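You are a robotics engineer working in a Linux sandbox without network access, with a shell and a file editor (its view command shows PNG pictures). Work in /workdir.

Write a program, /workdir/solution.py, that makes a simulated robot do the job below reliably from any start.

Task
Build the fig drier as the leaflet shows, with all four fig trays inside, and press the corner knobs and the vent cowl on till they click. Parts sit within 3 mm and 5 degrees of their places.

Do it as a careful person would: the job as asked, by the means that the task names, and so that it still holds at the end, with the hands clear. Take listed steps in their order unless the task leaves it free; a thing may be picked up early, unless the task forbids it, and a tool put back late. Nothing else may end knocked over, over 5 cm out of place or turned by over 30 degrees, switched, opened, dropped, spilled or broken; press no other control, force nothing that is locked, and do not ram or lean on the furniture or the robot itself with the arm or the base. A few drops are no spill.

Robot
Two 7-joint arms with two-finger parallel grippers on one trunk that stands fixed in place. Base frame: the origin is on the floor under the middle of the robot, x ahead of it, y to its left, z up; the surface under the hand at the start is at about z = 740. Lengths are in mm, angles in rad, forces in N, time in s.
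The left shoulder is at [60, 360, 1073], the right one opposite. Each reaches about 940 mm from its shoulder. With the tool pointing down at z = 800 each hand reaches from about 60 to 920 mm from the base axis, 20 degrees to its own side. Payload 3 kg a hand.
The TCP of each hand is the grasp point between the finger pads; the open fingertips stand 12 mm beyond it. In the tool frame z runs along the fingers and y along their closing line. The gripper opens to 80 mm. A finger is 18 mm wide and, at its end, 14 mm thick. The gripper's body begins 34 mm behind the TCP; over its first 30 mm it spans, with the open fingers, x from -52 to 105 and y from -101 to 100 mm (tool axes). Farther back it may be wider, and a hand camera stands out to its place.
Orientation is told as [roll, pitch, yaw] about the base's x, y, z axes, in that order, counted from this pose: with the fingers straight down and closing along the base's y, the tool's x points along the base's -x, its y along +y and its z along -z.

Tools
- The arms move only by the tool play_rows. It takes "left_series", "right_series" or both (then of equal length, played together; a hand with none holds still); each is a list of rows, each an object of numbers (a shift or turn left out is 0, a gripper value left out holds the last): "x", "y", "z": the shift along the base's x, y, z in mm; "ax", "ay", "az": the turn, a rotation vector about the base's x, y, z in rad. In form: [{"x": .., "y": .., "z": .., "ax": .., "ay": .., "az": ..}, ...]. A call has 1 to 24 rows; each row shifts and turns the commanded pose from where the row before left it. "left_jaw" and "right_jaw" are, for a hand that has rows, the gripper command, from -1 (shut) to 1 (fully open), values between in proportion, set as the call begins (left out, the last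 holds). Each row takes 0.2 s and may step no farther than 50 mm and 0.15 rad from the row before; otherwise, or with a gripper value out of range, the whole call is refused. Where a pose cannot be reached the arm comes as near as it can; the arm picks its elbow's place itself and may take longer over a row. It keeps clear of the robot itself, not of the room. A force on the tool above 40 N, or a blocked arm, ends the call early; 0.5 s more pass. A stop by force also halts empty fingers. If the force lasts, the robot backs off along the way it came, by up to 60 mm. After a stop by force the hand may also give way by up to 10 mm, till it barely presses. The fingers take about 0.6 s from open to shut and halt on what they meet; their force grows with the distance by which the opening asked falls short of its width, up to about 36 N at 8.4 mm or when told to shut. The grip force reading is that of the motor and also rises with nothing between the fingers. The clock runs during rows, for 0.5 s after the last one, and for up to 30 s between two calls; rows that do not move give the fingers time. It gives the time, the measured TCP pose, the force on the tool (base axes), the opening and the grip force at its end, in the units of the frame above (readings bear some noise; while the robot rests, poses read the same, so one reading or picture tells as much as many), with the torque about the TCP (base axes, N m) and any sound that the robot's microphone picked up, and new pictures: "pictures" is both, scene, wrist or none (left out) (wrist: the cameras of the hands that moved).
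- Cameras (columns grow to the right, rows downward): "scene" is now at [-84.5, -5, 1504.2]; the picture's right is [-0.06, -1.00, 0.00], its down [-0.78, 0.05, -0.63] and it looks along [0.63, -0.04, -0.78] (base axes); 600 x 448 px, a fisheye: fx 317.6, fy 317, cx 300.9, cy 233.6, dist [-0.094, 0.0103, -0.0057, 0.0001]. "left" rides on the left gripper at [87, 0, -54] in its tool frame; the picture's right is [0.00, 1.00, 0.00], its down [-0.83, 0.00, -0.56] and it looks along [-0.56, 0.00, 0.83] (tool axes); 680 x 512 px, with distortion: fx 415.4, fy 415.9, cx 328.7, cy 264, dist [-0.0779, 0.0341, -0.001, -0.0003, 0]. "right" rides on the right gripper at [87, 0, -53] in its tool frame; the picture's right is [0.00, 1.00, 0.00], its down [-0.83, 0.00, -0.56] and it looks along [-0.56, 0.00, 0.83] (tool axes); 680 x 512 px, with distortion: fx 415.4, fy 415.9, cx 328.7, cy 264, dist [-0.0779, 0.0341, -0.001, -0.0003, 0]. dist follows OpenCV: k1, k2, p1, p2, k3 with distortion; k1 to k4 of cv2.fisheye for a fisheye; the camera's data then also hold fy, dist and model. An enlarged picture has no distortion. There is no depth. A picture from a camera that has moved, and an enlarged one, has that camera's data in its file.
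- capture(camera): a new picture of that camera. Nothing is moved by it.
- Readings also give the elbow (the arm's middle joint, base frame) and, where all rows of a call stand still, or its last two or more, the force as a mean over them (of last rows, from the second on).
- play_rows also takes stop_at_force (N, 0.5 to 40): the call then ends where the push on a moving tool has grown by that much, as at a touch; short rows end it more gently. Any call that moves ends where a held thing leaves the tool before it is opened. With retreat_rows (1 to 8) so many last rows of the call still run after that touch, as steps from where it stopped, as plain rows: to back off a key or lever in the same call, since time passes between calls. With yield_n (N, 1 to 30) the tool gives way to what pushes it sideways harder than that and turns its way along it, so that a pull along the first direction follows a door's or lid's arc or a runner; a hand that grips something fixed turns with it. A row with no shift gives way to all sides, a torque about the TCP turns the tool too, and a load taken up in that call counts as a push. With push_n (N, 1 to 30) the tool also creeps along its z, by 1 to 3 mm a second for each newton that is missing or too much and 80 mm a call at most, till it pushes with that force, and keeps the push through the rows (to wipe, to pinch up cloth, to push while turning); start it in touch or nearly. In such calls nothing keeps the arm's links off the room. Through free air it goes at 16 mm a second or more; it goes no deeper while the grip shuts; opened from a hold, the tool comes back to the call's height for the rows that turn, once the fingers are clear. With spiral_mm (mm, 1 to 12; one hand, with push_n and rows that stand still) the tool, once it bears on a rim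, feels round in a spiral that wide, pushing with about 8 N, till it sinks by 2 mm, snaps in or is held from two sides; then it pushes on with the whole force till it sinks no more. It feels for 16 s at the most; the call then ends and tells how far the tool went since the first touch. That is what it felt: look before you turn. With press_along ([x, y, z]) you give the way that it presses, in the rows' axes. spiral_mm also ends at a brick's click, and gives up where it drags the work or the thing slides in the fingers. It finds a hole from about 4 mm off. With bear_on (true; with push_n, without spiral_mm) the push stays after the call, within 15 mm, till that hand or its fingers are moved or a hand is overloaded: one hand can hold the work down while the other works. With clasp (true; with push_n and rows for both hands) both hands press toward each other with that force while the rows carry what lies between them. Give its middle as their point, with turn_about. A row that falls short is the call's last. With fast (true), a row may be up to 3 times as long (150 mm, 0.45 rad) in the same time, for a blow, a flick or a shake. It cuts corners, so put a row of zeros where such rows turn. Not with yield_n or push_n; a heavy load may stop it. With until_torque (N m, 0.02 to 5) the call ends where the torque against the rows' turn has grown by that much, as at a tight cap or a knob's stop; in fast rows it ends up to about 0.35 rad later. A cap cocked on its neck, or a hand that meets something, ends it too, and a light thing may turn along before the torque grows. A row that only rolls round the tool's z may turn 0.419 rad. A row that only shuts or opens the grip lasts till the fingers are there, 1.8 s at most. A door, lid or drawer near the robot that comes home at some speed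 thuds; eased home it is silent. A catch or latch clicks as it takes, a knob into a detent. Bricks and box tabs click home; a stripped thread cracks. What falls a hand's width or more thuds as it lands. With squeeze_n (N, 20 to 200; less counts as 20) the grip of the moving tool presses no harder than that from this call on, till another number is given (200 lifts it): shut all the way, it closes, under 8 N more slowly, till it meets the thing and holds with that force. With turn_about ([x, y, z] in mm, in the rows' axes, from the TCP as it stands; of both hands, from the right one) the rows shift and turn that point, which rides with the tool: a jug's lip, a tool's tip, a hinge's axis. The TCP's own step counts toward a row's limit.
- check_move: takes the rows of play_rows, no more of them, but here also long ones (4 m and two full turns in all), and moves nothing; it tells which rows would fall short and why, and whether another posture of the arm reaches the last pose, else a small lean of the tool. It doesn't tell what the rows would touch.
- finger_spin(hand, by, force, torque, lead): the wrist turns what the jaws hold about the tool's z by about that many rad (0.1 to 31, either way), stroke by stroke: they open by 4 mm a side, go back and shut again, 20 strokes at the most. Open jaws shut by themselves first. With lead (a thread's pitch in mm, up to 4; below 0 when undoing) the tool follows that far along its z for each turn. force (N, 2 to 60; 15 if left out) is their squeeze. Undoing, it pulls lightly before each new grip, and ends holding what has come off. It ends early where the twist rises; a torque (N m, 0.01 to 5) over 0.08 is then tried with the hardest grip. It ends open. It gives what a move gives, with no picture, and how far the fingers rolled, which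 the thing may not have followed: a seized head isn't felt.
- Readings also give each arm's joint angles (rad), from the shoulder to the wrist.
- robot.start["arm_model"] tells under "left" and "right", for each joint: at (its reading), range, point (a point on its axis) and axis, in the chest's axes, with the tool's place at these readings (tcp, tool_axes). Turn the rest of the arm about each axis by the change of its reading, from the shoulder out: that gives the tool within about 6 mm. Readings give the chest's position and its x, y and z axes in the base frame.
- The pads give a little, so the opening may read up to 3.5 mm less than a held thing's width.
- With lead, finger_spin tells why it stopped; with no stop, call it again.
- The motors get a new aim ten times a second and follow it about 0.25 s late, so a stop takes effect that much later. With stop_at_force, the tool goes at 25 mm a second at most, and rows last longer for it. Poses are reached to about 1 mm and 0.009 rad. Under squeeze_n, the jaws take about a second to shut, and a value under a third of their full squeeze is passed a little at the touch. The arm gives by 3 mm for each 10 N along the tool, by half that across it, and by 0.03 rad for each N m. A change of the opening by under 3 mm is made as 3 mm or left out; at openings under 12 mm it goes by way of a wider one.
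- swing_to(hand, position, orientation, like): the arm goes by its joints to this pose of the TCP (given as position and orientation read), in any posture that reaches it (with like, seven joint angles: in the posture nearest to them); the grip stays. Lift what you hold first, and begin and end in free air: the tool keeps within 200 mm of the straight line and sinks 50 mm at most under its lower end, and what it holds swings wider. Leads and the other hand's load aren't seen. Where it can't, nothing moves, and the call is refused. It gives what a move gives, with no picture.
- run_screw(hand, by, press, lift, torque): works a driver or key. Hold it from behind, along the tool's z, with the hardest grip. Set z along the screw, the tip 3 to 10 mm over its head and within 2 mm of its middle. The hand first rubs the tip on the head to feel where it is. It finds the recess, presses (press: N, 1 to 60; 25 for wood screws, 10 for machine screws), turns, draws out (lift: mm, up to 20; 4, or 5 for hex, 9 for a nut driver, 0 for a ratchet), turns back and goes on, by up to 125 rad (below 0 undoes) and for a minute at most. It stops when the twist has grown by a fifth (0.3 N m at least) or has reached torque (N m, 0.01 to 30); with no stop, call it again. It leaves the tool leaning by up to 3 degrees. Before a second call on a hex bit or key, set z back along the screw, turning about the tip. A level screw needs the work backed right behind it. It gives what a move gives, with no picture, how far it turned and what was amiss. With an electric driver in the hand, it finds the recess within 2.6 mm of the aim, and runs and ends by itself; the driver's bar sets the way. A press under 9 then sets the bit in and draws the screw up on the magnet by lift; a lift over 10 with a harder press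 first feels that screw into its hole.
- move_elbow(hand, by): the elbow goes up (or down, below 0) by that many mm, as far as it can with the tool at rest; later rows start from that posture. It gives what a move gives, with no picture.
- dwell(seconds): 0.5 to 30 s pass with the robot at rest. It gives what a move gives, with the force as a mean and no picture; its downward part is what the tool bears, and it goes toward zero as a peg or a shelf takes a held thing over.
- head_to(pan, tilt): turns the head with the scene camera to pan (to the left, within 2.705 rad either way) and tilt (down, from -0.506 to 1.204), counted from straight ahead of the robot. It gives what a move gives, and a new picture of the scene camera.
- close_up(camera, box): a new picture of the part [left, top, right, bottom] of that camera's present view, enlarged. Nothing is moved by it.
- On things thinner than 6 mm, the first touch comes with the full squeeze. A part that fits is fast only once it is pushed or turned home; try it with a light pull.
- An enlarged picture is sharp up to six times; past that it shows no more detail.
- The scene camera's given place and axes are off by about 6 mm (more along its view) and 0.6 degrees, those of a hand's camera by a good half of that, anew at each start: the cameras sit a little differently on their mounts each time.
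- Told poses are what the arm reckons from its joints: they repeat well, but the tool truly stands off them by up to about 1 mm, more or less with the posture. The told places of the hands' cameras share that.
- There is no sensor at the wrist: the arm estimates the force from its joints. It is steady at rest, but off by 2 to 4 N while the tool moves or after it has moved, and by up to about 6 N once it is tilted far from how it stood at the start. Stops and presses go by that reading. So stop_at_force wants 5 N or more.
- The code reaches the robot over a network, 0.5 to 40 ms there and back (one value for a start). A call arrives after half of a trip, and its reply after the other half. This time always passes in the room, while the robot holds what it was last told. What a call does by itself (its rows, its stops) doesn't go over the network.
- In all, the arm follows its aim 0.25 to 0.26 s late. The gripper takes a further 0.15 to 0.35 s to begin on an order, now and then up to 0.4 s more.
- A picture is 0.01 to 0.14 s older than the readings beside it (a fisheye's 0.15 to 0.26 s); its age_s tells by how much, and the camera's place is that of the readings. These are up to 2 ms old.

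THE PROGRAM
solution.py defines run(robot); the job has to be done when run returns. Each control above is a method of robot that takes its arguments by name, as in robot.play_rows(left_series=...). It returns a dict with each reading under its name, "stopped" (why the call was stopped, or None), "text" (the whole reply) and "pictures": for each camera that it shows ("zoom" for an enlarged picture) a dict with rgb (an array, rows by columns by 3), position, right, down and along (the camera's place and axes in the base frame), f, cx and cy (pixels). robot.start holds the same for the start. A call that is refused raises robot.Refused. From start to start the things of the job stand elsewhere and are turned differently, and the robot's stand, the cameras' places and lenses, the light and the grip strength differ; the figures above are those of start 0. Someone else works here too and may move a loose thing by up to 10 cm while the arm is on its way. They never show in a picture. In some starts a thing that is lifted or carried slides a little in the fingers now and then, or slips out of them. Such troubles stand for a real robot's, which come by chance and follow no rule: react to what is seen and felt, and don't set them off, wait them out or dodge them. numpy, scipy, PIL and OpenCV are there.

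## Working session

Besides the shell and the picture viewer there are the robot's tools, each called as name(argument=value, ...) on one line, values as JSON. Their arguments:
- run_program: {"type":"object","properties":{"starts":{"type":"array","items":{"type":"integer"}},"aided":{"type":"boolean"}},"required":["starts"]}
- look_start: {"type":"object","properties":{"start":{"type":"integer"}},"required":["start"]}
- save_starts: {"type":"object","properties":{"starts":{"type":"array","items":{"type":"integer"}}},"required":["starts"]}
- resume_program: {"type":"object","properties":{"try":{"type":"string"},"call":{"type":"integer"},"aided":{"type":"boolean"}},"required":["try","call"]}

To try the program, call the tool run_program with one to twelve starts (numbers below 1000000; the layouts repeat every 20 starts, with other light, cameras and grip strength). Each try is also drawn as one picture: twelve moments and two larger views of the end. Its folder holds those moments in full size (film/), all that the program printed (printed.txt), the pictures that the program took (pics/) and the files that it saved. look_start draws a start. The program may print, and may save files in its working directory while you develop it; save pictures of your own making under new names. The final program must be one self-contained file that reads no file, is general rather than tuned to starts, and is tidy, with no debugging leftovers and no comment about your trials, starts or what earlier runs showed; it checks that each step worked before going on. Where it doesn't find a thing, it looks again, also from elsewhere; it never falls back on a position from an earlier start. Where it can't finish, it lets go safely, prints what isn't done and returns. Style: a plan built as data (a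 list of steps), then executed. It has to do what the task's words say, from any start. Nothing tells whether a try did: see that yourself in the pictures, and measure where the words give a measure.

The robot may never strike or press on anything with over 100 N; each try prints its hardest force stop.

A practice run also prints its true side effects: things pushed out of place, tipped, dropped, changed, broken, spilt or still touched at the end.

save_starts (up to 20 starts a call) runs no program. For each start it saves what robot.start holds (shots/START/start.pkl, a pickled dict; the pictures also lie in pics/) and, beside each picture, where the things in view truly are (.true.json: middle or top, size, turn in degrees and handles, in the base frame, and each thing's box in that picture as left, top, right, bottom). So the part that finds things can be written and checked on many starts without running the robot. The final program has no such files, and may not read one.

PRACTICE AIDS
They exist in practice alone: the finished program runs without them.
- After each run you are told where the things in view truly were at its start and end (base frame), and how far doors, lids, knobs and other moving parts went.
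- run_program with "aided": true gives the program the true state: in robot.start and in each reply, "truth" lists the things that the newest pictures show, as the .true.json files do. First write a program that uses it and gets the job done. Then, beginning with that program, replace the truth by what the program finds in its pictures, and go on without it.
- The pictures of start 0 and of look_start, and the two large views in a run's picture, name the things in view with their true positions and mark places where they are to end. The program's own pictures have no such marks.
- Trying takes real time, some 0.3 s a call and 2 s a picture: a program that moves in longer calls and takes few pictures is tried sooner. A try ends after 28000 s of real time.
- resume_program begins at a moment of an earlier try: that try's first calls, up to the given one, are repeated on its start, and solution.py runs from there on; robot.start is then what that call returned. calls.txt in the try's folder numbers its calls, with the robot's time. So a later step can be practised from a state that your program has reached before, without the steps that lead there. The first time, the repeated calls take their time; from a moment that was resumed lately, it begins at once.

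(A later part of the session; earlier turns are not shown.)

```bash
cd /workdir && cat src/60_arm.py src/70_bench.py
```

```text
# ---------------------------------------------------------------- an arm with its hand and camera

HAND_TO_WRIST, WRIST_OFFSET, ARM_LENGTH = 210.0, 88.0, 719.0
ROLL_MIDDLE, ROLL_RANGE = 0.785, 2.8
GIVE = 0.3          # mm that the arm gives along the tool for each newton
LEAST_TURN = 0.006  # the arm follows neither smaller turns nor shifts of less than a whole millimetre
MOST_ROWS = 24


class Setback(Exception):
    """Something did not work out; the step may be tried again."""


def row_of(step):
    return dict(zip(("x", "y", "z", "ax", "ay", "az"), map(float, step)))


class Arm:
    def __init__(self, robot, name, side):
        self.robot, self.name, self.side = robot, name, side
        self.shoulder = np.array([60.0, 360.0 * side, 1073.0])
        self.rest = at(330, 620 * side, 1050)
        self.read(robot.start)
        self.lens = View(robot.start["pictures"][name])
        self.mount = inverse(self.pose) @ self.lens.told
        self.mount_error = self.posture_error = IDENTITY
        self.load = self.grip = None
        self.clicked = False

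    def read(self, reply):
        self.reply = reply
        self.pose = at(*reply[self.name + "_position"])
        self.pose[:3, :3] = Rotation.from_euler("xyz", reply[self.name + "_orientation"]).as_matrix()
        self.opening = reply[self.name + "_width"]
        self.force = np.array(reply[self.name + "_wrist_force"])

    # What the arm can reach

    def wrist(self, pose):
        flange = moved(pose, (0, 0, HAND_TO_WRIST))
        outward = flange - self.shoulder
        outward -= pose[:3, 2] * (outward @ pose[:3, 2])
        return flange - WRIST_OFFSET * outward / np.linalg.norm(outward)

    def slack(self, pose):
        """How much farther the arm could stretch."""
        return ARM_LENGTH - float(np.linalg.norm(self.wrist(pose) - self.shoulder))

    def easy_yaw(self, pose):
        """The yaw at which the last joint is in the middle of its range."""
        x, y = pose[:2, 3] - self.shoulder[:2]
        return math.atan2(y, x) - self.side * ROLL_MIDDLE

    def roll(self, pose):
        return wrapped(yaw_of(pose) - self.easy_yaw(pose))

    def twist(self, pose):
        """How far the hand is turned from facing away from the shoulder."""
        return abs(self.roll(pose) - self.side * ROLL_MIDDLE)

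    def reaches(self, pose, spare=6.0):
        return self.slack(pose) > spare and abs(self.roll(pose)) < ROLL_RANGE - 0.15

    def within_reach(self, pose):
        for _ in range(3):
            inward = self.shoulder[:2] - pose[:2, 3]
            pose = at(*(max(0.0, 3.0 - self.slack(pose)) * inward / np.linalg.norm(inward))) @ pose
        return pose

    # Moving

    def way(self, start, goal, stride, turn=0.14):
        """Evenly spaced poses after start up to goal, turning the way that the last joint allows."""
        ends = []
        for pose in (start, goal):
            yaw = self.easy_yaw(pose) + self.roll(pose)
            ends.append(np.r_[step_of(pose @ at(yaw=-yaw)), yaw])
        change = ends[1] - ends[0]
        count = math.ceil(max(np.linalg.norm(change[:3]) / stride, np.linalg.norm(change[3:]) / turn, 1))
        return [self.within_reach(motion(step) @ at(yaw=step[6])) for step in np.linspace(*ends, count + 1)[1:]]

    def play(self, rows, **options):
        """Plays the rows; returns why they were stopped, if they were."""
        self.posture_error = IDENTITY
        for first in range(0, len(rows), MOST_ROWS):
            self.read(self.robot.play_rows(**{self.name + "_series": rows[first:first + MOST_ROWS]}, **options))
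            self.clicked |= any(sound in str(self.reply.get("heard")) for sound in ("snap", "click"))
            if self.load and self.opening < self.load.kind.width - 4:
                raise Setback(f"the {self.let_go().kind.name} slipped out of the fingers")
            if self.reply["stopped"]:
                return self.reply["stopped"]
        return None

    def move(self, *goals, start=None, stride=40.0, **options):
        """Goes through the goals, or, given a start, makes the steps that would lead from there through them."""
        poses = [self.pose if start is None else start]
        for goal in goals:
            poses += self.way(poses[-1], goal, stride)
        return self.play([row_of([*(after - before)[:3, 3], *step_of(after @ inverse(before))[3:]])
                          for before, after in zip(poses, poses[1:])], **options)

    def go(self, *goals, stride=40.0):
        """A move through free air."""
        stopped = self.move(*goals, stride=stride)
        if stopped:
            raise Setback(f"the {self.name} arm was {stopped}")

    def lift(self, height, stride=10.0):
        self.go(raised(self.pose, height), stride=stride)

    def feel(self, shift, force=7.0, stride=3.0):
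        """A slow shift that ends at a touch; returns whether it did."""
        return bool(self.move(at(*shift) @ self.pose, stride=stride, stop_at_force=force))

    def press(self, force, height=25.0):
        """Presses down step by step, up to this force or a click, and rises clear again."""
        self.clicked, rest, travel = False, self.force[2], 0.0
        while not self.clicked and self.force[2] - rest < force and travel < 1.5 * force:
            travel += 3.0
            if self.play([{"z": -1.0}] * 3):
                break
        self.lift(travel + height)

    def settle(self, goal, point=(0.0, 0.0, 0.0)):
        """Goes to the goal and corrects the pose until a point of the hand is where the goal has it."""
        self.go(goal, stride=20.0)
        for may_turn in (True, True, False, False):
            turn = step_of(goal @ inverse(self.pose))[3:]
            turn *= may_turn * (np.abs(turn) > LEAST_TURN)
            lever = moved(motion([0, 0, 0, *turn]), self.pose[:3, :3] @ point)
            shift = np.round(0.85 * (moved(goal, point) - self.pose[:3, 3] - lever))
            if not (turn.any() or shift.any()):
                return
            self.play([row_of([*shift, *turn])])

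    def set_jaws(self, opening):
        if abs(opening - self.opening) > 2:
            self.play([{"x": 0.0}] * 2, **{self.name + "_jaw": opening / 40.0 - 1.0})

    def held(self):
        """The pose of the part in the hand."""
        return self.pose @ self.grip

    def let_go(self):
        part = self.load
        part.pose, self.load, self.grip = self.held(), None, None
        self.set_jaws(part.kind.opening)
        return part

    # Looking

    def looking_at(self, point, distance, yaw, pitch=0.0):
        """The hand's pose that has a point before its camera, well below the fingers in the picture."""
        turned = at(yaw=yaw) @ pitched(pitch)
        return at(*(point - moved(turned @ self.mount, distance * np.array([0.0, -0.17, 0.985])))) @ turned

    def look(self, points):
        """An enlarged picture of these points."""
        error = self.mount_error @ self.posture_error
        self.lens.pose = self.pose @ self.mount @ error
        return View(self.robot.close_up(camera=self.name, box=self.lens.box_around(points))["pictures"]["zoom"], error)

    def fingers(self):
        """The fingers, as things that hide others from the hand's camera."""
        return [(Shape(meshes=hand_shape(self.opening).boxes[:6]), self.pose)]


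# ---------------------------------------------------------------- the table and what is on it

TABLE_Z = 740.0
AREA = np.array([[490.0, -720.0], [960.0, 720.0]])
ON_A_PLANE = (6.0, 6.0, 0.7, 0.002, 0.002, 0.06)
LOOSELY_SEATED = (3.0, 3.0, 3.0, 0.02, 0.02, 0.02)
DRIER_PLAY = (3.0, 3.0, 0.7, 0.003, 0.003, 0.02)
BETWEEN_THE_ARMS = (1.2, 1.2, 1.2, 0.002, 0.002, 0.003)
SLIDES = [(x, 0, z, 0, pitch, 0) for pitch in (0, 0.07, -0.07, 0.15, -0.15) for x, z in ((0, -6), (7, 0), (-7, 0), (0, 6))]
SMALL_TURNS = np.linspace(-0.5, 0.5, 21)


def around(pose, radius, height=0.0):
    return moved(upright(pose), circle(radius, 0.0, 12) + circle(radius, height, 12))


def surroundings(shape, pose, margin):
    """The corners of a box that holds the shape with a margin."""
    return moved(pose, list(itertools.product(*zip(shape.points.min(0) - margin, shape.points.max(0) + margin))))


class Bench:
    """Knows where the parts are, finds them again and moves the hands among them."""

    def __init__(self, robot):
        self.robot = robot
        self.left, self.right = Arm(robot, "left", 1), Arm(robot, "right", -1)
        self.parts = []
        self.table_z = TABLE_Z
        self.head_error = IDENTITY
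        self.building = False

    def other(self, arm):
        return self.left if arm is self.right else self.right

    def all_of(self, kind):
        return [part for part in self.parts if part.kind is kind]

    def loose(self, kind):
        return [part for part in self.all_of(kind) if part.seat is None]

    @property
    def base(self):
        return self.all_of(BASES)[0]

    def drier(self):
        """What is built so far. The trays lie too loosely in it to be measured by."""
        built = [(part.kind.shape, part.seat) for part in self.parts if part.seat is not None]
        return Shape.joined([(BASE, IDENTITY)] + [member for member in built if member[0] is not TRAY],
                            [member for member in built if member[0] is TRAY])

    def put_base_at(self, pose):
        self.base.pose = pose
        for part in self.parts:
            if part.seat is not None:
                part.pose = pose @ part.seat

    def standing(self, *but):
        return [part for part in self.parts if part not in (*but, self.left.load, self.right.load)]

    # Moving about

    def is_clear(self, arm, pose, opening, points, margin=4.0):
        """Whether hand and forearm keep off the points, and off the table, in this pose."""
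        hand = hand_shape(round(opening))
        wrist = arm.wrist(pose)
        forearm = (arm.shoulder - wrist) / np.linalg.norm(arm.shoulder - wrist)
        offsets = points - wrist
        off_forearm = np.linalg.norm(offsets - np.clip(offsets @ forearm, 0, 380)[:, None] * forearm, axis=1)
        return (moved(pose, hand.points)[:, 2].min() > self.table_z and off_forearm.min(initial=99) > 62
                and not hand.contains(moved(inverse(pose), points), margin))

    def obstacles(self, *but):
        return np.vstack([part.points() for part in self.standing(*but)])

    def overhead(self, arm, pose):
        """The pose straight above this one from which the hand and its load pass over everything."""
        hang = 25.0
        if arm.load:
            hang = max(hang, pose[2, 3] - moved(pose @ arm.grip, arm.load.kind.shape.points)[:, 2].min())
        top = max([self.table_z + 185] + [part.points()[:, 2].max() for part in self.standing()])
        return raised(pose, max(0.0, top + hang + 25 - pose[2, 3]))

    def post(self, arm):
        """The pose from which an idle hand watches the drier."""
        return arm.looking_at(moved(self.base.pose, (0, 0, 150)), 520, -1.0 * arm.side, -0.45)

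    def withdraw(self, arm, place):
        if misfit_of(arm.pose, place)[0] > 40:
            arm.go(self.overhead(arm, arm.pose), place)

    def travel(self, arm, goal):
        """Up, across and down to the goal, the other hand having withdrawn."""
        other = self.other(arm)
        watches = self.building and other.side * (self.post(other)[1, 3] - goal[1, 3]) > 120
        self.withdraw(other, self.post(other) if watches else other.rest)
        if apart(arm.pose, goal) < 30 and abs(arm.roll(goal) - arm.roll(arm.pose)) < 0.15:
            arm.go(goal)
        else:
            arm.go(self.overhead(arm, arm.pose), self.overhead(arm, goal), goal)

    def park(self):
        for arm in sorted((self.left, self.right), key=lambda arm: -arm.side * arm.pose[1, 3]):
            self.withdraw(arm, arm.rest)

    # The head's camera

    def head_views(self):
        self.park()
        lens = View(self.robot.head_to(pan=0.0, tilt=0.8)["pictures"]["scene"], self.head_error)
        boxes = [lens.box_around(around(at(AREA[:, 0].mean(), y, self.table_z), 230, 60)) for y in (440, 0, -440)]
        return [View(self.robot.close_up(camera="scene", box=box)["pictures"]["zoom"], self.head_error)
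                for box in boxes]

    def is_taken(self, kind, pose, others):
        """Whether a part of this kind could not stand there for the others."""
        core = moved(pose, circle(0.2 * kind.spacing, 0.0))
        return any(other.kind.shape.gap(moved(inverse(other.pose), core)) < 0 for other in others)

    def candidates(self, views, kind, low, high, others, blockers=()):
        """The places at which the views show a part of this kind, the likeliest first."""
        shape, found = FULL_RACK if kind is RACKS else kind.shape, []
        for guess, alike in search(views, kind, low, high, self.table_z):
            if not self.is_taken(kind, guess, others):
                starts = [(0, shift, 0, 0, 0, 0) for shift in (-20, -10, 0, 10, 20)] if kind is RACKS else (None,)
                pose, agreement = fit(views, shape, guess, ON_A_PLANE, blockers, starts=starts)
                if agreement > kind.least_agreement:
                    found.append((upright(pose), alike * agreement))
        return [pose for pose, merit in sorted(found, key=lambda entry: -entry[1]) if merit > kind.least_merit]

    def survey(self, views=None):
        """Finds anew all that lies loose on the table."""
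        views = views or self.head_views()
        kinds = [kind for kind in ON_TABLE if not (kind is BASES and self.building or kind is RACKS and self.all_of(RACKS))]
        self.parts = [part for part in self.parts if part.kind not in kinds or part.seat is not None
                      or part not in self.standing()]
        for kind in kinds:
            self.enter(kind, self.candidates(views, kind, *AREA, self.standing()))

    def enter(self, kind, poses):
        for pose in poses:
            if len(self.all_of(kind)) < kind.count and not self.is_taken(kind, pose, self.standing()):
                if kind is BASES and pose[1, 1] < pose[0, 1]:
                    pose = pose @ at(yaw=math.pi)  # its front is the opening that faces the left arm
                self.parts.append(Part(kind, pose))
                if kind is RACKS:
                    self.parts += [Part(FRAMES, pose @ place) for place in FRAMES_IN_RACK]
                    self.parts += [Part(SCREENS, pose @ place) for place in SCREENS_IN_RACK]

    # The hands' cameras

    def blockers(self, arm, part):
        return arm.fingers() + [(other.kind.shape, other.pose) for other in self.standing(part)
                                if apart(other.pose, part.pose) < 330 and other.kind is not RACKS]

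    def view_of(self, arm, part, radius):
        points = part.kind.shape.points
        return arm.look(around(part.pose, np.linalg.norm(points[:, :2], axis=1).max() + radius, points[:, 2].max()))

    def note(self, part, pose):
        """Notes a part's new pose, turned as like the old one as its symmetry allows."""
        turn = yaw_of(part.pose) - yaw_of(pose)
        part.pose = pose @ at(yaw=turn if part.kind.round else turn - wrapped(turn, math.pi))

    def sight(self, arm, part, slip=0.0):
        """Measures a loose part at its last place; returns whether it is still there."""
        kind, view = part.kind, self.view_of(arm, part, 15)
        spread = ON_A_PLANE if self.is_on_table(part) else (6, 6, 1, 0.005, 0.02, 0.02)
        starts = [(x, y, 0, 0, 0, 0) for x in {-slip, 0, slip} for y in {-slip, 0, slip}]
        pose, agreement = fit([view], kind.shape, part.pose, spread, self.blockers(arm, part), starts=starts)
        if agreement > CLEAR_SIGHT:
            self.note(part, pose)
        return agreement > CLEAR_SIGHT

    def is_on_table(self, part):
        return part.kind.marks is not None and abs(part.pose[2, 3] - self.table_z) < 8

    def visit(self, arm, part, yaw=0.0):
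        """Looks for a loose part from high up, where it is seen even if it has been moved."""
        kind, spot = part.kind, part.pose[:2, 3]
        self.travel(arm, self.overhead(arm, at(*part.pose[:3, 3], yaw) @ at(x=-60)))
        if not self.is_on_table(part):
            return self.sight(arm, part, 6.0)
        others = [other for other in self.standing(part) if apart(other.pose, part.pose) > kind.spacing / 2]
        poses = self.candidates([self.view_of(arm, part, 120)], kind, spot - 125, spot + 125, others,
                                self.blockers(arm, part))
        if poses:
            self.note(part, min(poses, key=lambda pose: apart(pose, part.pose)))
        return bool(poses)

    def sight_load(self, arm):
        """Measures how the part lies in the hand, with the hand's own camera."""
        kind = arm.load.kind
        view = arm.look(surroundings(kind.shape, arm.held(), 10))
        step, traces = adjust([(view, kind.shape, arm.fingers())],
                              lambda step: [arm.pose @ motion(step) @ arm.grip], kind.play)
        if agreement_of(traces) > CLEAR_SIGHT:
            arm.grip = motion(step) @ arm.grip

    def find_drier(self, arm):
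        """Finds the drier again after it has been moved."""
        shape, guess = self.drier(), self.base.pose
        view = arm.look(surroundings(shape, guess, 110))
        pose, agreement = max((fit([view], shape, pose, ON_A_PLANE) for pose in scan(view, shape, guess, 130, SMALL_TURNS)),
                              key=lambda result: result[1])
        if agreement < CLEAR_SIGHT:
            raise Setback("the drier is not where it was")
        self.put_base_at(pose)

    def measure(self, arm, part):
        """Measures the drier and a part at it together, with both hands' cameras; returns the part's pose on the base."""
        watcher, kind, shape = self.other(arm), part.kind, self.drier()
        guess = arm.held() if part is arm.load else part.pose
        pivot, play = (arm.pose, kind.play) if part is arm.load else (guess, LOOSELY_SEATED)
        near = arm.look(surroundings(kind.shape, guess, 30))
        far = watcher.look(np.vstack([surroundings(shape, self.base.pose, 0), surroundings(kind.shape, guess, 0)]))

        def place(unknowns):
            base = self.base.pose
            drier, pose = base @ motion(unknowns[:6]), pivot @ motion(unknowns[6:12]) @ inverse(pivot) @ guess
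            skew = base @ motion(unknowns[12:]) @ inverse(base)
            return drier, pose, skew @ drier, skew @ pose

        def attempt(start):
            drier, pose = place(start)[:2]
            hiding = ((near, arm.fingers()), (far, [(hand_shape(arm.opening), arm.pose)]))
            sights = [(view, *seen) for view, hand in hiding
                      for seen in ((shape, hand + [(kind.shape, pose)]), (kind.shape, hand + [(shape, drier)]))]
            unknowns, traces = adjust(sights, place, (*DRIER_PLAY, *play, *BETWEEN_THE_ARMS), start=start)
            return agreement_of(traces[1::2]), agreement_of(traces[::2]), unknowns

        seen, drier_seen, unknowns = attempt(np.zeros(18))
        if drier_seen < CLEAR_SIGHT:
            self.find_drier(watcher)
            seen, drier_seen, unknowns = attempt(np.zeros(18))
        for slide in SLIDES:
            if seen < 1.3 * kind.clear_sight:
                other = attempt(np.r_[unknowns[:6], slide, unknowns[12:]])
                seen, drier_seen, unknowns = other if other[0] > seen + 0.04 else (seen, drier_seen, unknowns)
        if seen < kind.clear_sight or drier_seen < CLEAR_SIGHT:
            raise Setback(f"the {kind.name} is not seen at the drier")
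        drier, pose, skewed, _ = place(unknowns)
        watcher.posture_error = inverse(far.told @ watcher.mount_error) @ drier @ inverse(skewed) @ far.pose
        self.put_base_at(drier)
        if part is arm.load:
            arm.grip = inverse(arm.pose) @ pose
        else:
            part.pose = pose
        return inverse(drier) @ pose

    def calibrate_hand(self, arm, part):
        """Finds how the hand's camera truly sits, from one part seen from several sides."""
        shape, guess, seen = part.kind.shape, part.pose, []
        for yaw, pitch in ((0, 0), (-1.2, 0), (0, 0.4), (1.57, 0), (2.3, 0.2), (3.0, 0)):
            arm.go(arm.looking_at(guess[:3, 3], 305, -arm.side * yaw, pitch))
            view = arm.look(moved(guess, 1.3 * shape.points))
            pose, _ = fit([view], shape, guess, (10, 10, 3, 0.001, 0.001, 0.03), reaches=(12, 8, 6, 4, 3, 2),
                          starts=[(x, y, 0, 0, 0, 0) for x in (-9, 0, 9) for y in (-9, 0, 9)])
            pose, agreement = fit([view], shape, pose, (5, 5, 5, 0.02, 0.02, 0.02), reaches=(2, *FINE))
            if agreement < part.kind.least_agreement:
                raise Setback(f"the {part.kind.name} was lost from sight")
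            seen.append((view.told, inverse(view.pose) @ pose))

        def misfit(unknowns):
            back = inverse(guess @ at(*unknowns[6:]))
            errors = [step_of(back @ told @ motion(unknowns[:6]) @ local) for told, local in seen]
            return np.r_[(errors / np.array([0.3, 0.3, 0.4, 0.002, 0.002, 0.002])).ravel(),
                         unknowns[:3] / 3, unknowns[3:6] / 0.005]

        result = least_squares(misfit, np.zeros(10), x_scale=[1, 1, 1, 0.01, 0.01, 0.01, 1, 1, 1, 0.01], loss="soft_l1")
        if np.abs(result.fun).max() > 8:
            raise Setback(f"the views of the {part.kind.name} do not agree")
        arm.mount_error = motion(result.x[:6])
        part.pose = guess @ at(*result.x[6:])

    def calibrate_head(self, views, known):
        """Finds how the head's camera truly sits, from parts that the hands have measured."""
        pairs = []
        for part in known:
            spot = part.pose[:2, 3]
            for pose in self.candidates(views, part.kind, spot - 40, spot + 40, [])[:1]:
                turn = yaw_of(part.pose) - yaw_of(pose)
                corners = [(x, y, 10) for x, y in both(70, 60)]
                pairs.append((moved(pose @ at(yaw=turn - wrapped(turn, math.pi)), corners), moved(part.pose, corners)))
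        if not pairs:
            raise Setback("the head's camera does not show what the hands saw")
        seen, true = (np.vstack(points) for points in zip(*pairs))
        view = views[1]
        told = view.told

        def rays(camera, points):
            local = moved(inverse(camera), points)
            return local / np.linalg.norm(local, axis=1, keepdims=True)

        def misfit(step):
            camera = told @ motion(step)
            return np.r_[1000 * (rays(camera, true) - rays(view.pose, seen)).ravel(), step[:3] / 6, step[3:] / 0.01]

        step = least_squares(misfit, np.zeros(6), x_scale=[1, 1, 1, 0.001, 0.001, 0.001]).x
        self.head_error = motion(step)
        return [View(view.picture, self.head_error) for view in views]
```

```bash
cd /workdir && cat src/80_builder.py src/90_plan.py; ls dev; cat dev/mk.sh dev/mx.sh dev/sum.sh
```

```text
# ---------------------------------------------------------------- the job

TILTS = (0.0, 0.1, -0.1, 0.2, -0.2, 0.3, -0.3, 0.4, -0.4, 0.5, -0.5)
NUDGES = [(0.0, 0.0), (0.0, 0.0), (0.8, 0.0), (-0.8, 0.0), (0.0, 0.8), (0.0, -0.8)]
FINGERTIP = 12.0    # beyond the grasp point
FINGER_BACK = 53.0  # from the grasp point to the back of a fully open finger


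def seatings(kind, seat):
    """The poses in which a part fills its seat."""
    count = 24 if kind.round else 1 if kind in (FRAMES, TRAYS) else 2
    return [seat @ at(yaw=turn) for turn in np.arange(count) * 2 * math.pi / count]


class Builder(Bench):
    def __init__(self, robot):
        super().__init__(robot)
        self.measured = []
        self.known_area = None

    def find(self, kind):
        """The loose parts of a kind; looks for them if none is known."""
        if not self.loose(kind):
            self.survey()
        if not self.loose(kind):
            self.sweep(kind)
        if not self.loose(kind):
            raise Setback(f"no {kind.name} was found")
        return self.loose(kind)

    def sweep(self, kind):
        """Looks over the table with the hands' cameras for what the head's does not show."""
        for arm, y, yaw in ((self.right, -440, 0), (self.right, -200, 0), (self.right, -560, 0.8),
                            (self.left, 0, -0.5), (self.left, 230, 0), (self.left, 480, 0)):
            for x in (700, 500):
                if len(self.all_of(kind)) == kind.count:
                    return
                self.travel(arm, at(x, y, 1040, yaw))
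                view = arm.look(around(at(x + 100, y, self.table_z), 400))
                self.enter(kind, self.candidates([view], kind, *AREA, self.standing(), arm.fingers()))

    # Getting ready

    def calibrate(self, hand, kind):
        arm = getattr(self, hand)
        part = max(self.find(kind), key=lambda part: arm.slack(part.pose))
        if not self.visit(arm, part):
            self.survey()
            raise Setback(f"the {kind.name} is not where it was")
        self.calibrate_hand(arm, part)
        self.measured.append(part)

    def take_stock(self):
        self.table_z = float(np.mean([part.pose[2, 3] for part in self.measured]))
        self.parts = []
        self.survey(self.calibrate_head(self.head_views(), self.measured))
        for kind in ON_TABLE:
            if len(self.all_of(kind)) < kind.count:
                self.sweep(kind)
            if not self.all_of(kind):
                raise Setback(f"no {kind.name} was found")
        points = self.obstacles()
        self.known_area = np.array([points[:, :2].min(0), points[:, :2].max(0)])

    # Choosing how to take a part

    def pickings(self, arm, part, tilts=(0.0,), obstacles=None):
        """The grips by which the arm can take the part where it lies."""
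        points = self.obstacles(part) if obstacles is None else obstacles
        for tilt in tilts:
            for grip in part.kind.grips:
                grip = raised(grip, 6 * abs(tilt)) @ pitched(tilt)
                pose = part.pose @ grip
                if arm.reaches(pose) and self.is_clear(arm, pose, part.kind.opening, points):
                    yield grip

    @staticmethod
    def placings(arm, kind, base, seat, grip, spare=6.0):
        """The poses on the base, each with its way in, by which the arm can seat a part that it holds by this grip."""
        return [(pose, entry) for pose in seatings(kind, seat) for entry in kind.entries
                if all(arm.reaches(base @ pose @ shift @ grip, spare) for shift in (entry[0], entry[-1], kind.last))]

    @staticmethod
    def turned_for_seat(kind, grip):
        """A tray is alike both ways round; the wall that is held becomes its front."""
        return at(yaw=math.pi) @ grip if kind is TRAYS and grip[1, 3] < 0 else grip

    def best_option(self, kind, seat):
        """The arm, part and grip by which a part goes straight from where it lies to the seat."""
        options = []
        for arm in (self.left,) if kind is TRAYS else (self.right, self.left):
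            for part in self.find(kind):
                for grip in self.pickings(arm, part):
                    pose, held = part.pose @ grip, self.turned_for_seat(kind, grip)
                    ends = [self.base.pose @ end @ held for end, _ in self.placings(arm, kind, self.base.pose, seat, held)]
                    if ends:
                        slack = min(arm.slack(pose), max(map(arm.slack, ends)), 25)
                        cost = 8 * (arm.twist(pose) + min(map(arm.twist, ends))) - slack + 2 * apart(grip, IDENTITY)
                        options.append((cost + 0.05 * apart(part.pose, self.base.pose), arm, part, grip))
        return min(options, key=lambda option: option[0])[1:] if options else None

    # Taking and putting down

    def is_still_there(self, arm, part, grip):
        """Looks at the part from above; returns whether it lies as was thought."""
        before = part.pose
        if not self.visit(arm, part, yaw_of(before @ grip)):
            self.parts.remove(part) if part.kind.marks else None
            self.survey()
            return False
        return apart(before, part.pose) < 12 and abs(wrapped(yaw_of(before) - yaw_of(part.pose))) < 0.15

    def pick(self, arm, part, grip):
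        kind, before = part.kind, part.pose
        arm.set_jaws(kind.opening)
        arm.go(self.overhead(arm, part.pose @ grip), raised(part.pose @ grip, 35))
        if not self.sight(arm, part) or apart(before, part.pose) > 6:
            raise Setback(f"the {kind.name} is not where it was")
        goal = part.pose @ grip
        arm.settle(raised(goal, 22))
        if arm.feel((0, 0, -22), 8, stride=5) and arm.pose[2, 3] > goal[2, 3] + 2:
            raise Setback(f"the fingers met something beside the {kind.name}")
        arm.set_jaws(0)
        if abs(arm.opening - kind.width) > 4:
            arm.set_jaws(kind.opening)
            raise Setback(f"the fingers missed the {kind.name}")
        arm.load, arm.grip = part, inverse(self.turned_for_seat(kind, grip))
        part.pose = goal @ arm.grip
        arm.lift(30)

    def take(self, kind, seat):
        """Picks up a part for this seat; returns the arm that holds it."""
        for arm in (self.left, self.right):
            if arm.load and arm.load.kind is kind:
                return arm
        for _ in range(8):
            option = self.best_option(kind, seat)
            if option is None:
                self.bring_nearer(kind, seat)
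            elif self.is_still_there(*option):
                self.pick(*option)
                return option[0]
        raise Setback(f"no {kind.name} could be taken")

    def put_down(self, arm, spot):
        self.travel(arm, raised(spot, 25) @ inverse(arm.grip))
        self.sight_load(arm)
        arm.settle(raised(spot, 20) @ inverse(arm.grip))
        arm.feel((0, 0, -22), 6, stride=2)
        part = arm.let_go()
        part.pose = upright(part.pose, spot[2, 3])
        arm.lift(35)

    def free_spots(self, part, keep_off=()):
        """Places on the table for a part, the nearest first, that keep clear of the base's coming poses."""
        kind, (low, high) = part.kind, self.known_area
        others = self.standing(part)
        points = self.obstacles(part)
        spots = [at(x, y, self.table_z, yaw) for x in np.arange(low[0], high[0], 15) for y in np.arange(low[1], high[1], 15)
                 for yaw in ((0.0,) if kind.round else (0.0, QUARTER))]
        for spot in sorted(spots, key=lambda spot: apart(spot, part.pose)):
            outline = moved(spot, kind.shape.points[::3])
            if ((outline[:, :2] > low) & (outline[:, :2] < high)).all() \
                    and all(BASE.gap(moved(inverse(pose), outline)) > kind.room + 10 for pose in keep_off) \
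                    and not self.is_taken(kind, spot, others) \
                    and kind.shape.gap(moved(inverse(spot), points)) > (35 if kind.round else 15):
                yield spot

    def shift(self, part, spots):
        """Sets a part down at the first of the spots to which one of the arms can carry it."""
        points = self.obstacles(part)
        holds = [(arm, grip) for tilt in TILTS for arm in (self.right, self.left)
                 for grip in sorted(self.pickings(arm, part, (tilt,), points),
                                    key=lambda grip: arm.twist(part.pose @ grip))][:12]
        for spot in spots if holds else ():
            for (arm, grip), pose in itertools.product(holds, seatings(part.kind, spot)):
                if arm.reaches(pose @ grip, 15) and self.is_clear(arm, pose @ grip, part.kind.opening, points) \
                        and abs(arm.roll(pose @ grip) - arm.roll(part.pose @ grip)) < (0.6 if part.kind.round else 9):
                    if self.is_still_there(arm, part, grip):
                        self.pick(arm, part, grip)
                        self.put_down(arm, pose @ grip @ inverse(self.turned_for_seat(part.kind, grip)))
                    return True
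        return False

    def bring_nearer(self, kind, seat):
        """Moves a part to a place from which an arm can take it to the seat."""
        def serves(spot):
            stand_in = Part(kind, spot)
            return any(self.placings(arm, kind, self.base.pose, seat, self.turned_for_seat(kind, grip))
                       for arm in (self.right, self.left) for grip in self.pickings(arm, stand_in, obstacles=points))

        for part in sorted(self.find(kind), key=lambda part: apart(part.pose, self.base.pose)):
            points = self.obstacles(part)
            if kind.round:
                spots = [self.base.pose @ ROOF_SEAT @ at(x, y, ROOF_HEIGHT) for x, y in ((62, 0), (-62, 0), (0, 54), (0, -54))]
                spots.sort(key=lambda spot: spot[0, 3])
            else:
                spots = self.free_spots(part, [self.base.pose])
            if kind.marks and self.shift(part, filter(serves, spots)):
                return
        raise Setback(f"no {kind.name} can be reached")

    # The base

    def is_workable(self, base, spare):
        """Whether the right arm reaches all that it has to build on a base in this pose."""
        jobs = [(FRAMES, seat) for seat in FRAME_SEATS] + [(SCREENS, BACK_SEAT), (SCREENS, FRONT_SEAT), (ROOFS, ROOF_SEAT)]
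        return all(any(self.placings(self.right, kind, base, seat, grip, spare) for grip in kind.grips[:2])
                   for kind, seat in jobs)

    def track(self, site):
        """The base's poses on its straight way to the site."""
        return [at(*(share * (site - self.base.pose)[:3, 3])) @ self.base.pose for share in np.linspace(0, 1, 9)]

    def in_the_way(self, site, spare):
        backs = [inverse(pose) for pose in self.track(site)]
        found = []
        for part in self.standing(self.base):
            if apart(part.pose, site) < 300 or apart(part.pose, self.base.pose) < 300:
                points = part.points()[::2]
                gaps = [BASE.gap(moved(back, points)) for back in backs]
                if min(gaps) < min(spare, gaps[0] - 1) or gaps[-1] < part.kind.room + spare - 8:
                    found.append(part)
        return found

    def choose_site(self):
        """The handiest place to build at, and the parts that have to make way for it."""
        base, options = self.base.pose, []
        depth = base[0, 3] - self.base.points()[:, 0].min()
        edge = self.known_area[0, 0] + depth
        for x, y in itertools.product(np.arange(edge - 30, 760, 10), base[1, 3] + np.arange(-120, 121, 10)):
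            site = at(x, y, base[2, 3], yaw_of(base))
            beyond = sum(self.right.slack(site @ raised(seat, 30)) < 15 for seat in KNOB_SEATS)
            options.append((apart(site, base) + 5 * max(0.0, edge - x) + 50 * beyond, site))
        best = (math.inf, None, [])
        for cost, site in sorted(options, key=lambda option: option[0]):
            if cost < best[0] and self.is_workable(site, 22):
                hindrances = self.in_the_way(site, 12)
                cost += sum(250 if part.kind in (TRAYS, KNOBS, COWLS) else math.inf for part in hindrances)
                if cost < best[0]:
                    best = (cost, site, hindrances)
        if best[1] is None:
            raise Setback("there is no room to build the drier")
        return best[1:]

    def press_point(self, site):
        """An arm and its pose on the base, in the base's frame, for drawing the base to the site."""
        base, points = self.base.pose, self.obstacles(self.base)
        for tilt, lead, arm in itertools.product(TILTS, (15, 40), (self.right, self.left)):
            for turn in (0, 0.4, -0.4, 0.8, -0.8, math.pi):
                yaw = arm.easy_yaw(base) + arm.side * ROLL_MIDDLE
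                pose = at(*base[:3, 3], yaw) @ at(-lead, 0, BASE_HEIGHT + 12.4 + 6 * abs(tilt), turn) @ pitched(tilt)
                hold = inverse(base) @ pose
                if all(arm.reaches(place @ hold, 15) and self.is_clear(arm, place @ hold, 80, points, 10)
                       for place in self.track(site)):
                    return arm, hold
        raise Setback("the base cannot be reached")

    def draw_base(self, site):
        """Presses the open fingers on the base and slides it to the site."""
        arm, hold = self.press_point(site)
        before = self.base.pose
        arm.set_jaws(80)
        self.travel(arm, raised(before @ hold, 45))
        if not self.sight(arm, self.base) or apart(before, self.base.pose) > 10:
            return
        arm.go(raised(self.base.pose @ hold, 8))
        if not arm.feel((0, 0, -14), 6, stride=2):
            raise Setback("the fingers did not meet the base")
        arm.lift(-20 * GIVE, stride=2)
        shift = (site - self.base.pose)[:3, 3] * (1, 1, 0)
        arm.go(at(*shift) @ arm.pose, stride=10)
        arm.lift(40)
        self.put_base_at(at(*shift) @ self.base.pose)

    def site_base(self):
        """Draws the base to where both arms reach all of the drier, after clearing the way."""
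        drawn = False
        for _ in range(10):
            if not self.visit(max((self.left, self.right), key=lambda arm: arm.slack(self.base.pose)), self.base):
                self.survey()
                continue
            site, hindrances = self.choose_site()
            near = apart(site, self.base.pose) < (30 if drawn else 5)
            if near and self.is_workable(self.base.pose, 12) and not self.in_the_way(self.base.pose, 4):
                self.building = True
                return
            for part in hindrances:
                if not self.shift(part, self.free_spots(part, self.track(site))):
                    raise Setback(f"there is no room for the {part.kind.name}")
            if not hindrances:
                self.draw_base(site)
                drawn = True
        raise Setback("the base is not within reach")

    # Building

    def line_up(self, arm, seat):
        """Brings the held part before its seat and measures both; returns its pose on the base and its way in."""
        kind = arm.load.kind
        for _ in range(5):
            base, grip = self.base.pose, inverse(arm.grip)
            placings = self.placings(arm, kind, base, seat, grip, 2)
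            if not placings:
                raise Setback(f"the {kind.name} cannot be brought to its place")
            pose, entry = min(placings, key=lambda placing: arm.twist(base @ placing[0] @ grip)
                              - 1e-3 * arm.slack(base @ placing[0] @ placing[1][0] @ grip))
            start = pose @ at(*entry[0][:3, 3])
            goal = raised(base @ start @ grip, 12)
            self.travel(arm, goal if apart(arm.pose, goal) < 30 else self.overhead(arm, goal))
            offset = (self.measure(arm, arm.load) - start)[:3, 3]
            if np.linalg.norm(offset[:2]) < 8 and offset[2] < 50:
                return pose, entry
        raise Setback(f"the {kind.name} cannot be lined up")

    def engage(self, arm, seat):
        """Brings the held part some way into its seat; returns the pose on the base that it is to have."""
        for nudge in NUDGES:
            pose, entry = self.line_up(arm, seat)
            way = [self.base.pose @ at(*nudge) @ pose @ shift @ inverse(arm.grip) for shift in entry]
            arm.settle(way[0], arm.grip[:3, 3])
            arm.move(*way[1:], start=way[0], stride=3.0 if arm.load.kind is TRAYS else 1.5, stop_at_force=10)
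            error = step_of(inverse(pose @ entry[-1]) @ self.measure(arm, arm.load))
            if np.linalg.norm(error[:2]) < 4 and error[2] < 2.5 and np.linalg.norm(error[3:5]) < 0.04:
                return pose
            back = (way[0] - way[-1])[:3, 3] if arm.load.kind is TRAYS else (0, 0, 15)
            arm.go(at(*back) @ arm.pose, stride=8)
        raise Setback(f"the {arm.load.kind.name} does not go in")

    def shift_to(self, arm, pose):
        """The shift that takes the held part to a pose on the base."""
        return (self.base.pose @ pose - arm.held())[:3, 3]

    def is_seated(self, arm, part, pose, height=1.5):
        error = step_of(inverse(pose) @ self.measure(arm, part))
        return np.linalg.norm(error[:2]) < 2.6 and abs(error[2]) < height and np.linalg.norm(error[3:5]) < 0.05

    @staticmethod
    def press_with_fingertips(arm, force):
        """Shuts the fingers above a part that they have just let go and presses it down."""
        arm.set_jaws(0)
        arm.feel((0, 0, -40), 6, stride=2)
        arm.press(force)

    def stand_in(self, kind, seat):
        """Lowers a side frame, a screen or the roof into its seat."""
        arm = self.take(kind, seat)
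        pose = self.engage(arm, seat)
        for _ in range(4):
            level = self.base.pose @ raised(pose, (inverse(self.base.pose) @ arm.held())[2, 3] - pose[2, 3])
            if kind is SCREENS:
                arm.settle(level @ inverse(arm.grip))
            above_trays = self.base.pose[2, 3] + TRAY_SEATS[-1][2, 3] + TRAY_HEIGHT + FINGERTIP + 3
            depth = self.shift_to(arm, pose)[2] - 1.0
            if seat is FRONT_SEAT:
                depth = max(depth, above_trays - arm.pose[2, 3])
            if not arm.feel((0, 0, depth), 10, stride=4) or self.is_seated(arm, arm.load, pose, 5.0):
                break
        else:
            arm.go(self.overhead(arm, arm.pose), stride=10)
            raise Setback(f"the {kind.name} jams")
        part = arm.let_go()
        part.pose = self.base.pose @ pose
        arm.lift(30)
        if not self.is_seated(arm, part, pose):
            self.press_with_fingertips(arm, 8)
            if not self.is_seated(arm, part, pose):
                raise Setback(f"the {kind.name} does not sit in its place")
        part.seat = pose

    def slide_in(self, seat):
        """Slides a tray in on its runners as far as the hand goes, then pushes it to the middle."""
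        arm = self.take(TRAYS, seat)
        self.engage(arm, seat)
        if arm.feel(self.shift_to(arm, raised(seat @ TRAYS.last, 4)), 8, stride=5):
            if np.linalg.norm(self.shift_to(arm, seat @ TRAYS.last)) > 8:
                arm.go(at(*self.shift_to(arm, seat @ TRAYS.entries[0][0])) @ arm.pose, stride=10)
                raise Setback("the tray catches on the frames")
        arm.feel((0, 0, self.shift_to(arm, seat)[2]), 6, stride=1.5)
        part = arm.let_go()
        arm.lift(18)
        self.push_tray(arm, part, seat)

    def push_tray(self, arm, part, seat):
        """Pushes a tray that lies on its runners to the middle with the back of an open finger."""
        yaw = math.pi * round(yaw_of(inverse(self.base.pose) @ arm.pose) / math.pi)

        def behind(distance, height=0.0):
            return self.base.pose @ seat @ at(0, distance + TRAY_DEPTH / 2 + FINGER_BACK, TRAY_HEIGHT + height, yaw)

        out = (inverse(self.base.pose) @ part.pose)[1, 3]
        arm.go(behind(out + 8, 18), stride=20)
        arm.set_jaws(80)
        aim = -0.3
        for _ in range(4):
            arm.settle(behind(out + 6))
            arm.feel((behind(aim) - arm.pose)[:3, 3], 8, stride=4)
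            reached = (inverse(behind(0)) @ arm.pose)[1, 3] * math.cos(yaw)
            arm.go(behind(reached + 5), behind(reached + 5, 60), stride=15)
            part.pose = self.base.pose @ seat @ at(y=max(reached, 0.0))
            error = step_of(inverse(seat) @ self.measure(arm, part))
            if abs(error[2]) > 3 or np.linalg.norm(error[3:]) > 0.07:
                raise Setback("the tray is not on its runners")
            out = error[1]
            if out < 1.8:
                part.seat = seat
                return
            aim = min(aim, reached - out)
        raise Setback("the tray does not go in")

    def set_on(self, kind, seat):
        """Sets a knob on its peg or the cowl in its collar."""
        arm = self.take(kind, seat)
        arm.clicked = False
        pose = self.engage(arm, seat)
        arm.feel((0, 0, self.shift_to(arm, pose)[2] + 1.0), 6, stride=1.5)
        arm.let_go().seat = pose
        arm.lift(30)

    def press_home(self, seat):
        """Presses what has just been set on this seat until it clicks."""
        arm = min((self.left, self.right), key=lambda arm: apart(arm.pose, self.base.pose @ seat))
        if not arm.clicked:
            self.press_with_fingertips(arm, 28)
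        if not arm.clicked:
            raise Setback("no click was heard")

    def finish(self):
        """Puts back what a hand still holds and takes the hands clear."""
        for arm in (self.left, self.right):
            if arm.load:
                self.put_down(arm, arm.load.pose)
        self.park()


# ---------------------------------------------------------------- the plan

TRIES = 4
PLAN = [
    ("find the parts", Builder.survey),
    ("calibrate the right hand's camera", Builder.calibrate, "right", ROOFS),
    ("calibrate the left hand's camera", Builder.calibrate, "left", TRAYS),
    ("take stock of the parts", Builder.take_stock),
    ("draw the base within reach", Builder.site_base),
    *((f"peg side frame {number} into the base", Builder.stand_in, FRAMES, seat)
      for number, seat in enumerate(FRAME_SEATS, 1)),
    ("slide the back screen down", Builder.stand_in, SCREENS, BACK_SEAT),
    *((f"slide fig tray {number} in", Builder.slide_in, seat) for number, seat in enumerate(TRAY_SEATS, 1)),
    ("slide the front screen down", Builder.stand_in, SCREENS, FRONT_SEAT),
    ("set the roof on the pegs", Builder.stand_in, ROOFS, ROOF_SEAT),
    *(step for number, seat in enumerate(KNOB_SEATS, 1)
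      for step in ((f"set corner knob {number} on its peg", Builder.set_on, KNOBS, seat),
                   (f"press corner knob {number} home", Builder.press_home, seat))),
    ("set the vent cowl in its collar", Builder.set_on, COWLS, COWL_SEAT),
    ("press the vent cowl home", Builder.press_home, COWL_SEAT),
    ("take the hands clear", Builder.finish),
]


def carry_out(builder, name, action, *arguments):
    """Tries a step a few times; returns whether it was done."""
    for _ in range(TRIES):
        try:
            action(builder, *arguments)
            return True
        except (Setback, builder.robot.Refused) as trouble:
            print(f"{name}: {trouble}")
    return False


def run(robot):
    builder = Builder(robot)
    for number, step in enumerate(PLAN):
        if not carry_out(builder, *step):
            print("Not done: " + "; ".join(name for name, *_ in PLAN[number:]))
            return
    print("The fig drier is built.")
base0.py
c1.py
cal.pkl
exp.py
f1.py
layouts.py
lc.sh
lg.sh
m1.py
m2.py
m3.py
meas.py
mk.sh
mont.py
mt.py
mx.sh
o1.py
o2.py
o3.py
off.py
sum.sh
trace.py
x_pinch.py
#!/bin/bash
# usage: mk.sh [stop step] [state file]   |  mk.sh final
cd /workdir
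if [ "$1" = final ]; then cat src/*.py > solution.py; else
( cat src/*.py dev/trace.py; echo "STOP = ${1:-99}"; if [ -n "$2" ]; then echo "RESUME = '/workdir/$2'"; else echo "RESUME = None"; fi ) > solution.py; fi
python3 -m py_compile solution.py && rm -rf __pycache__
#!/bin/bash
# mx.sh experiment.py state.pkl : traced build whose run() calls experiment(b, robot)
cd /workdir
( cat src/*.py dev/trace.py; echo "RESUME = '/workdir/$2'"; cat <<'PY'
def truth_of(robot, name):
    return [{k: t[k] for k in ('centre', 'foot_top_z', 'yaw', 'tilt')} for t in _S['last'] or [] if t['name'] == name]
def run(robot):
    first = robot.start; robot = Spy(robot)
    b, _ = restore(robot, RESUME); _S['calls'] = 0
    for arm in (b.left, b.right): arm.read(first)
    try: experiment(b, robot)
    except Exception: print(traceback.format_exc()[-900:])
PY
cat $1 ) > solution.py
python3 -m py_compile solution.py && rm -rf __pycache__
#!/bin/bash
# sum.sh runprefix : one line per run plus setbacks
for d in /workdir/runs/$1*; do echo "== $(basename $d) $(grep '=====' $d/log.txt | tail -1)"; grep -E '!!!|STOP stopped|HEARD' $d/log.txt | grep -v "'snap')\]" | sed -E 's/^([0-9]+ [^ ]+) .*(STOP|HEARD)/\1 \2/' | cut -c1-${W:-200} | head -${N:-12}; done
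```

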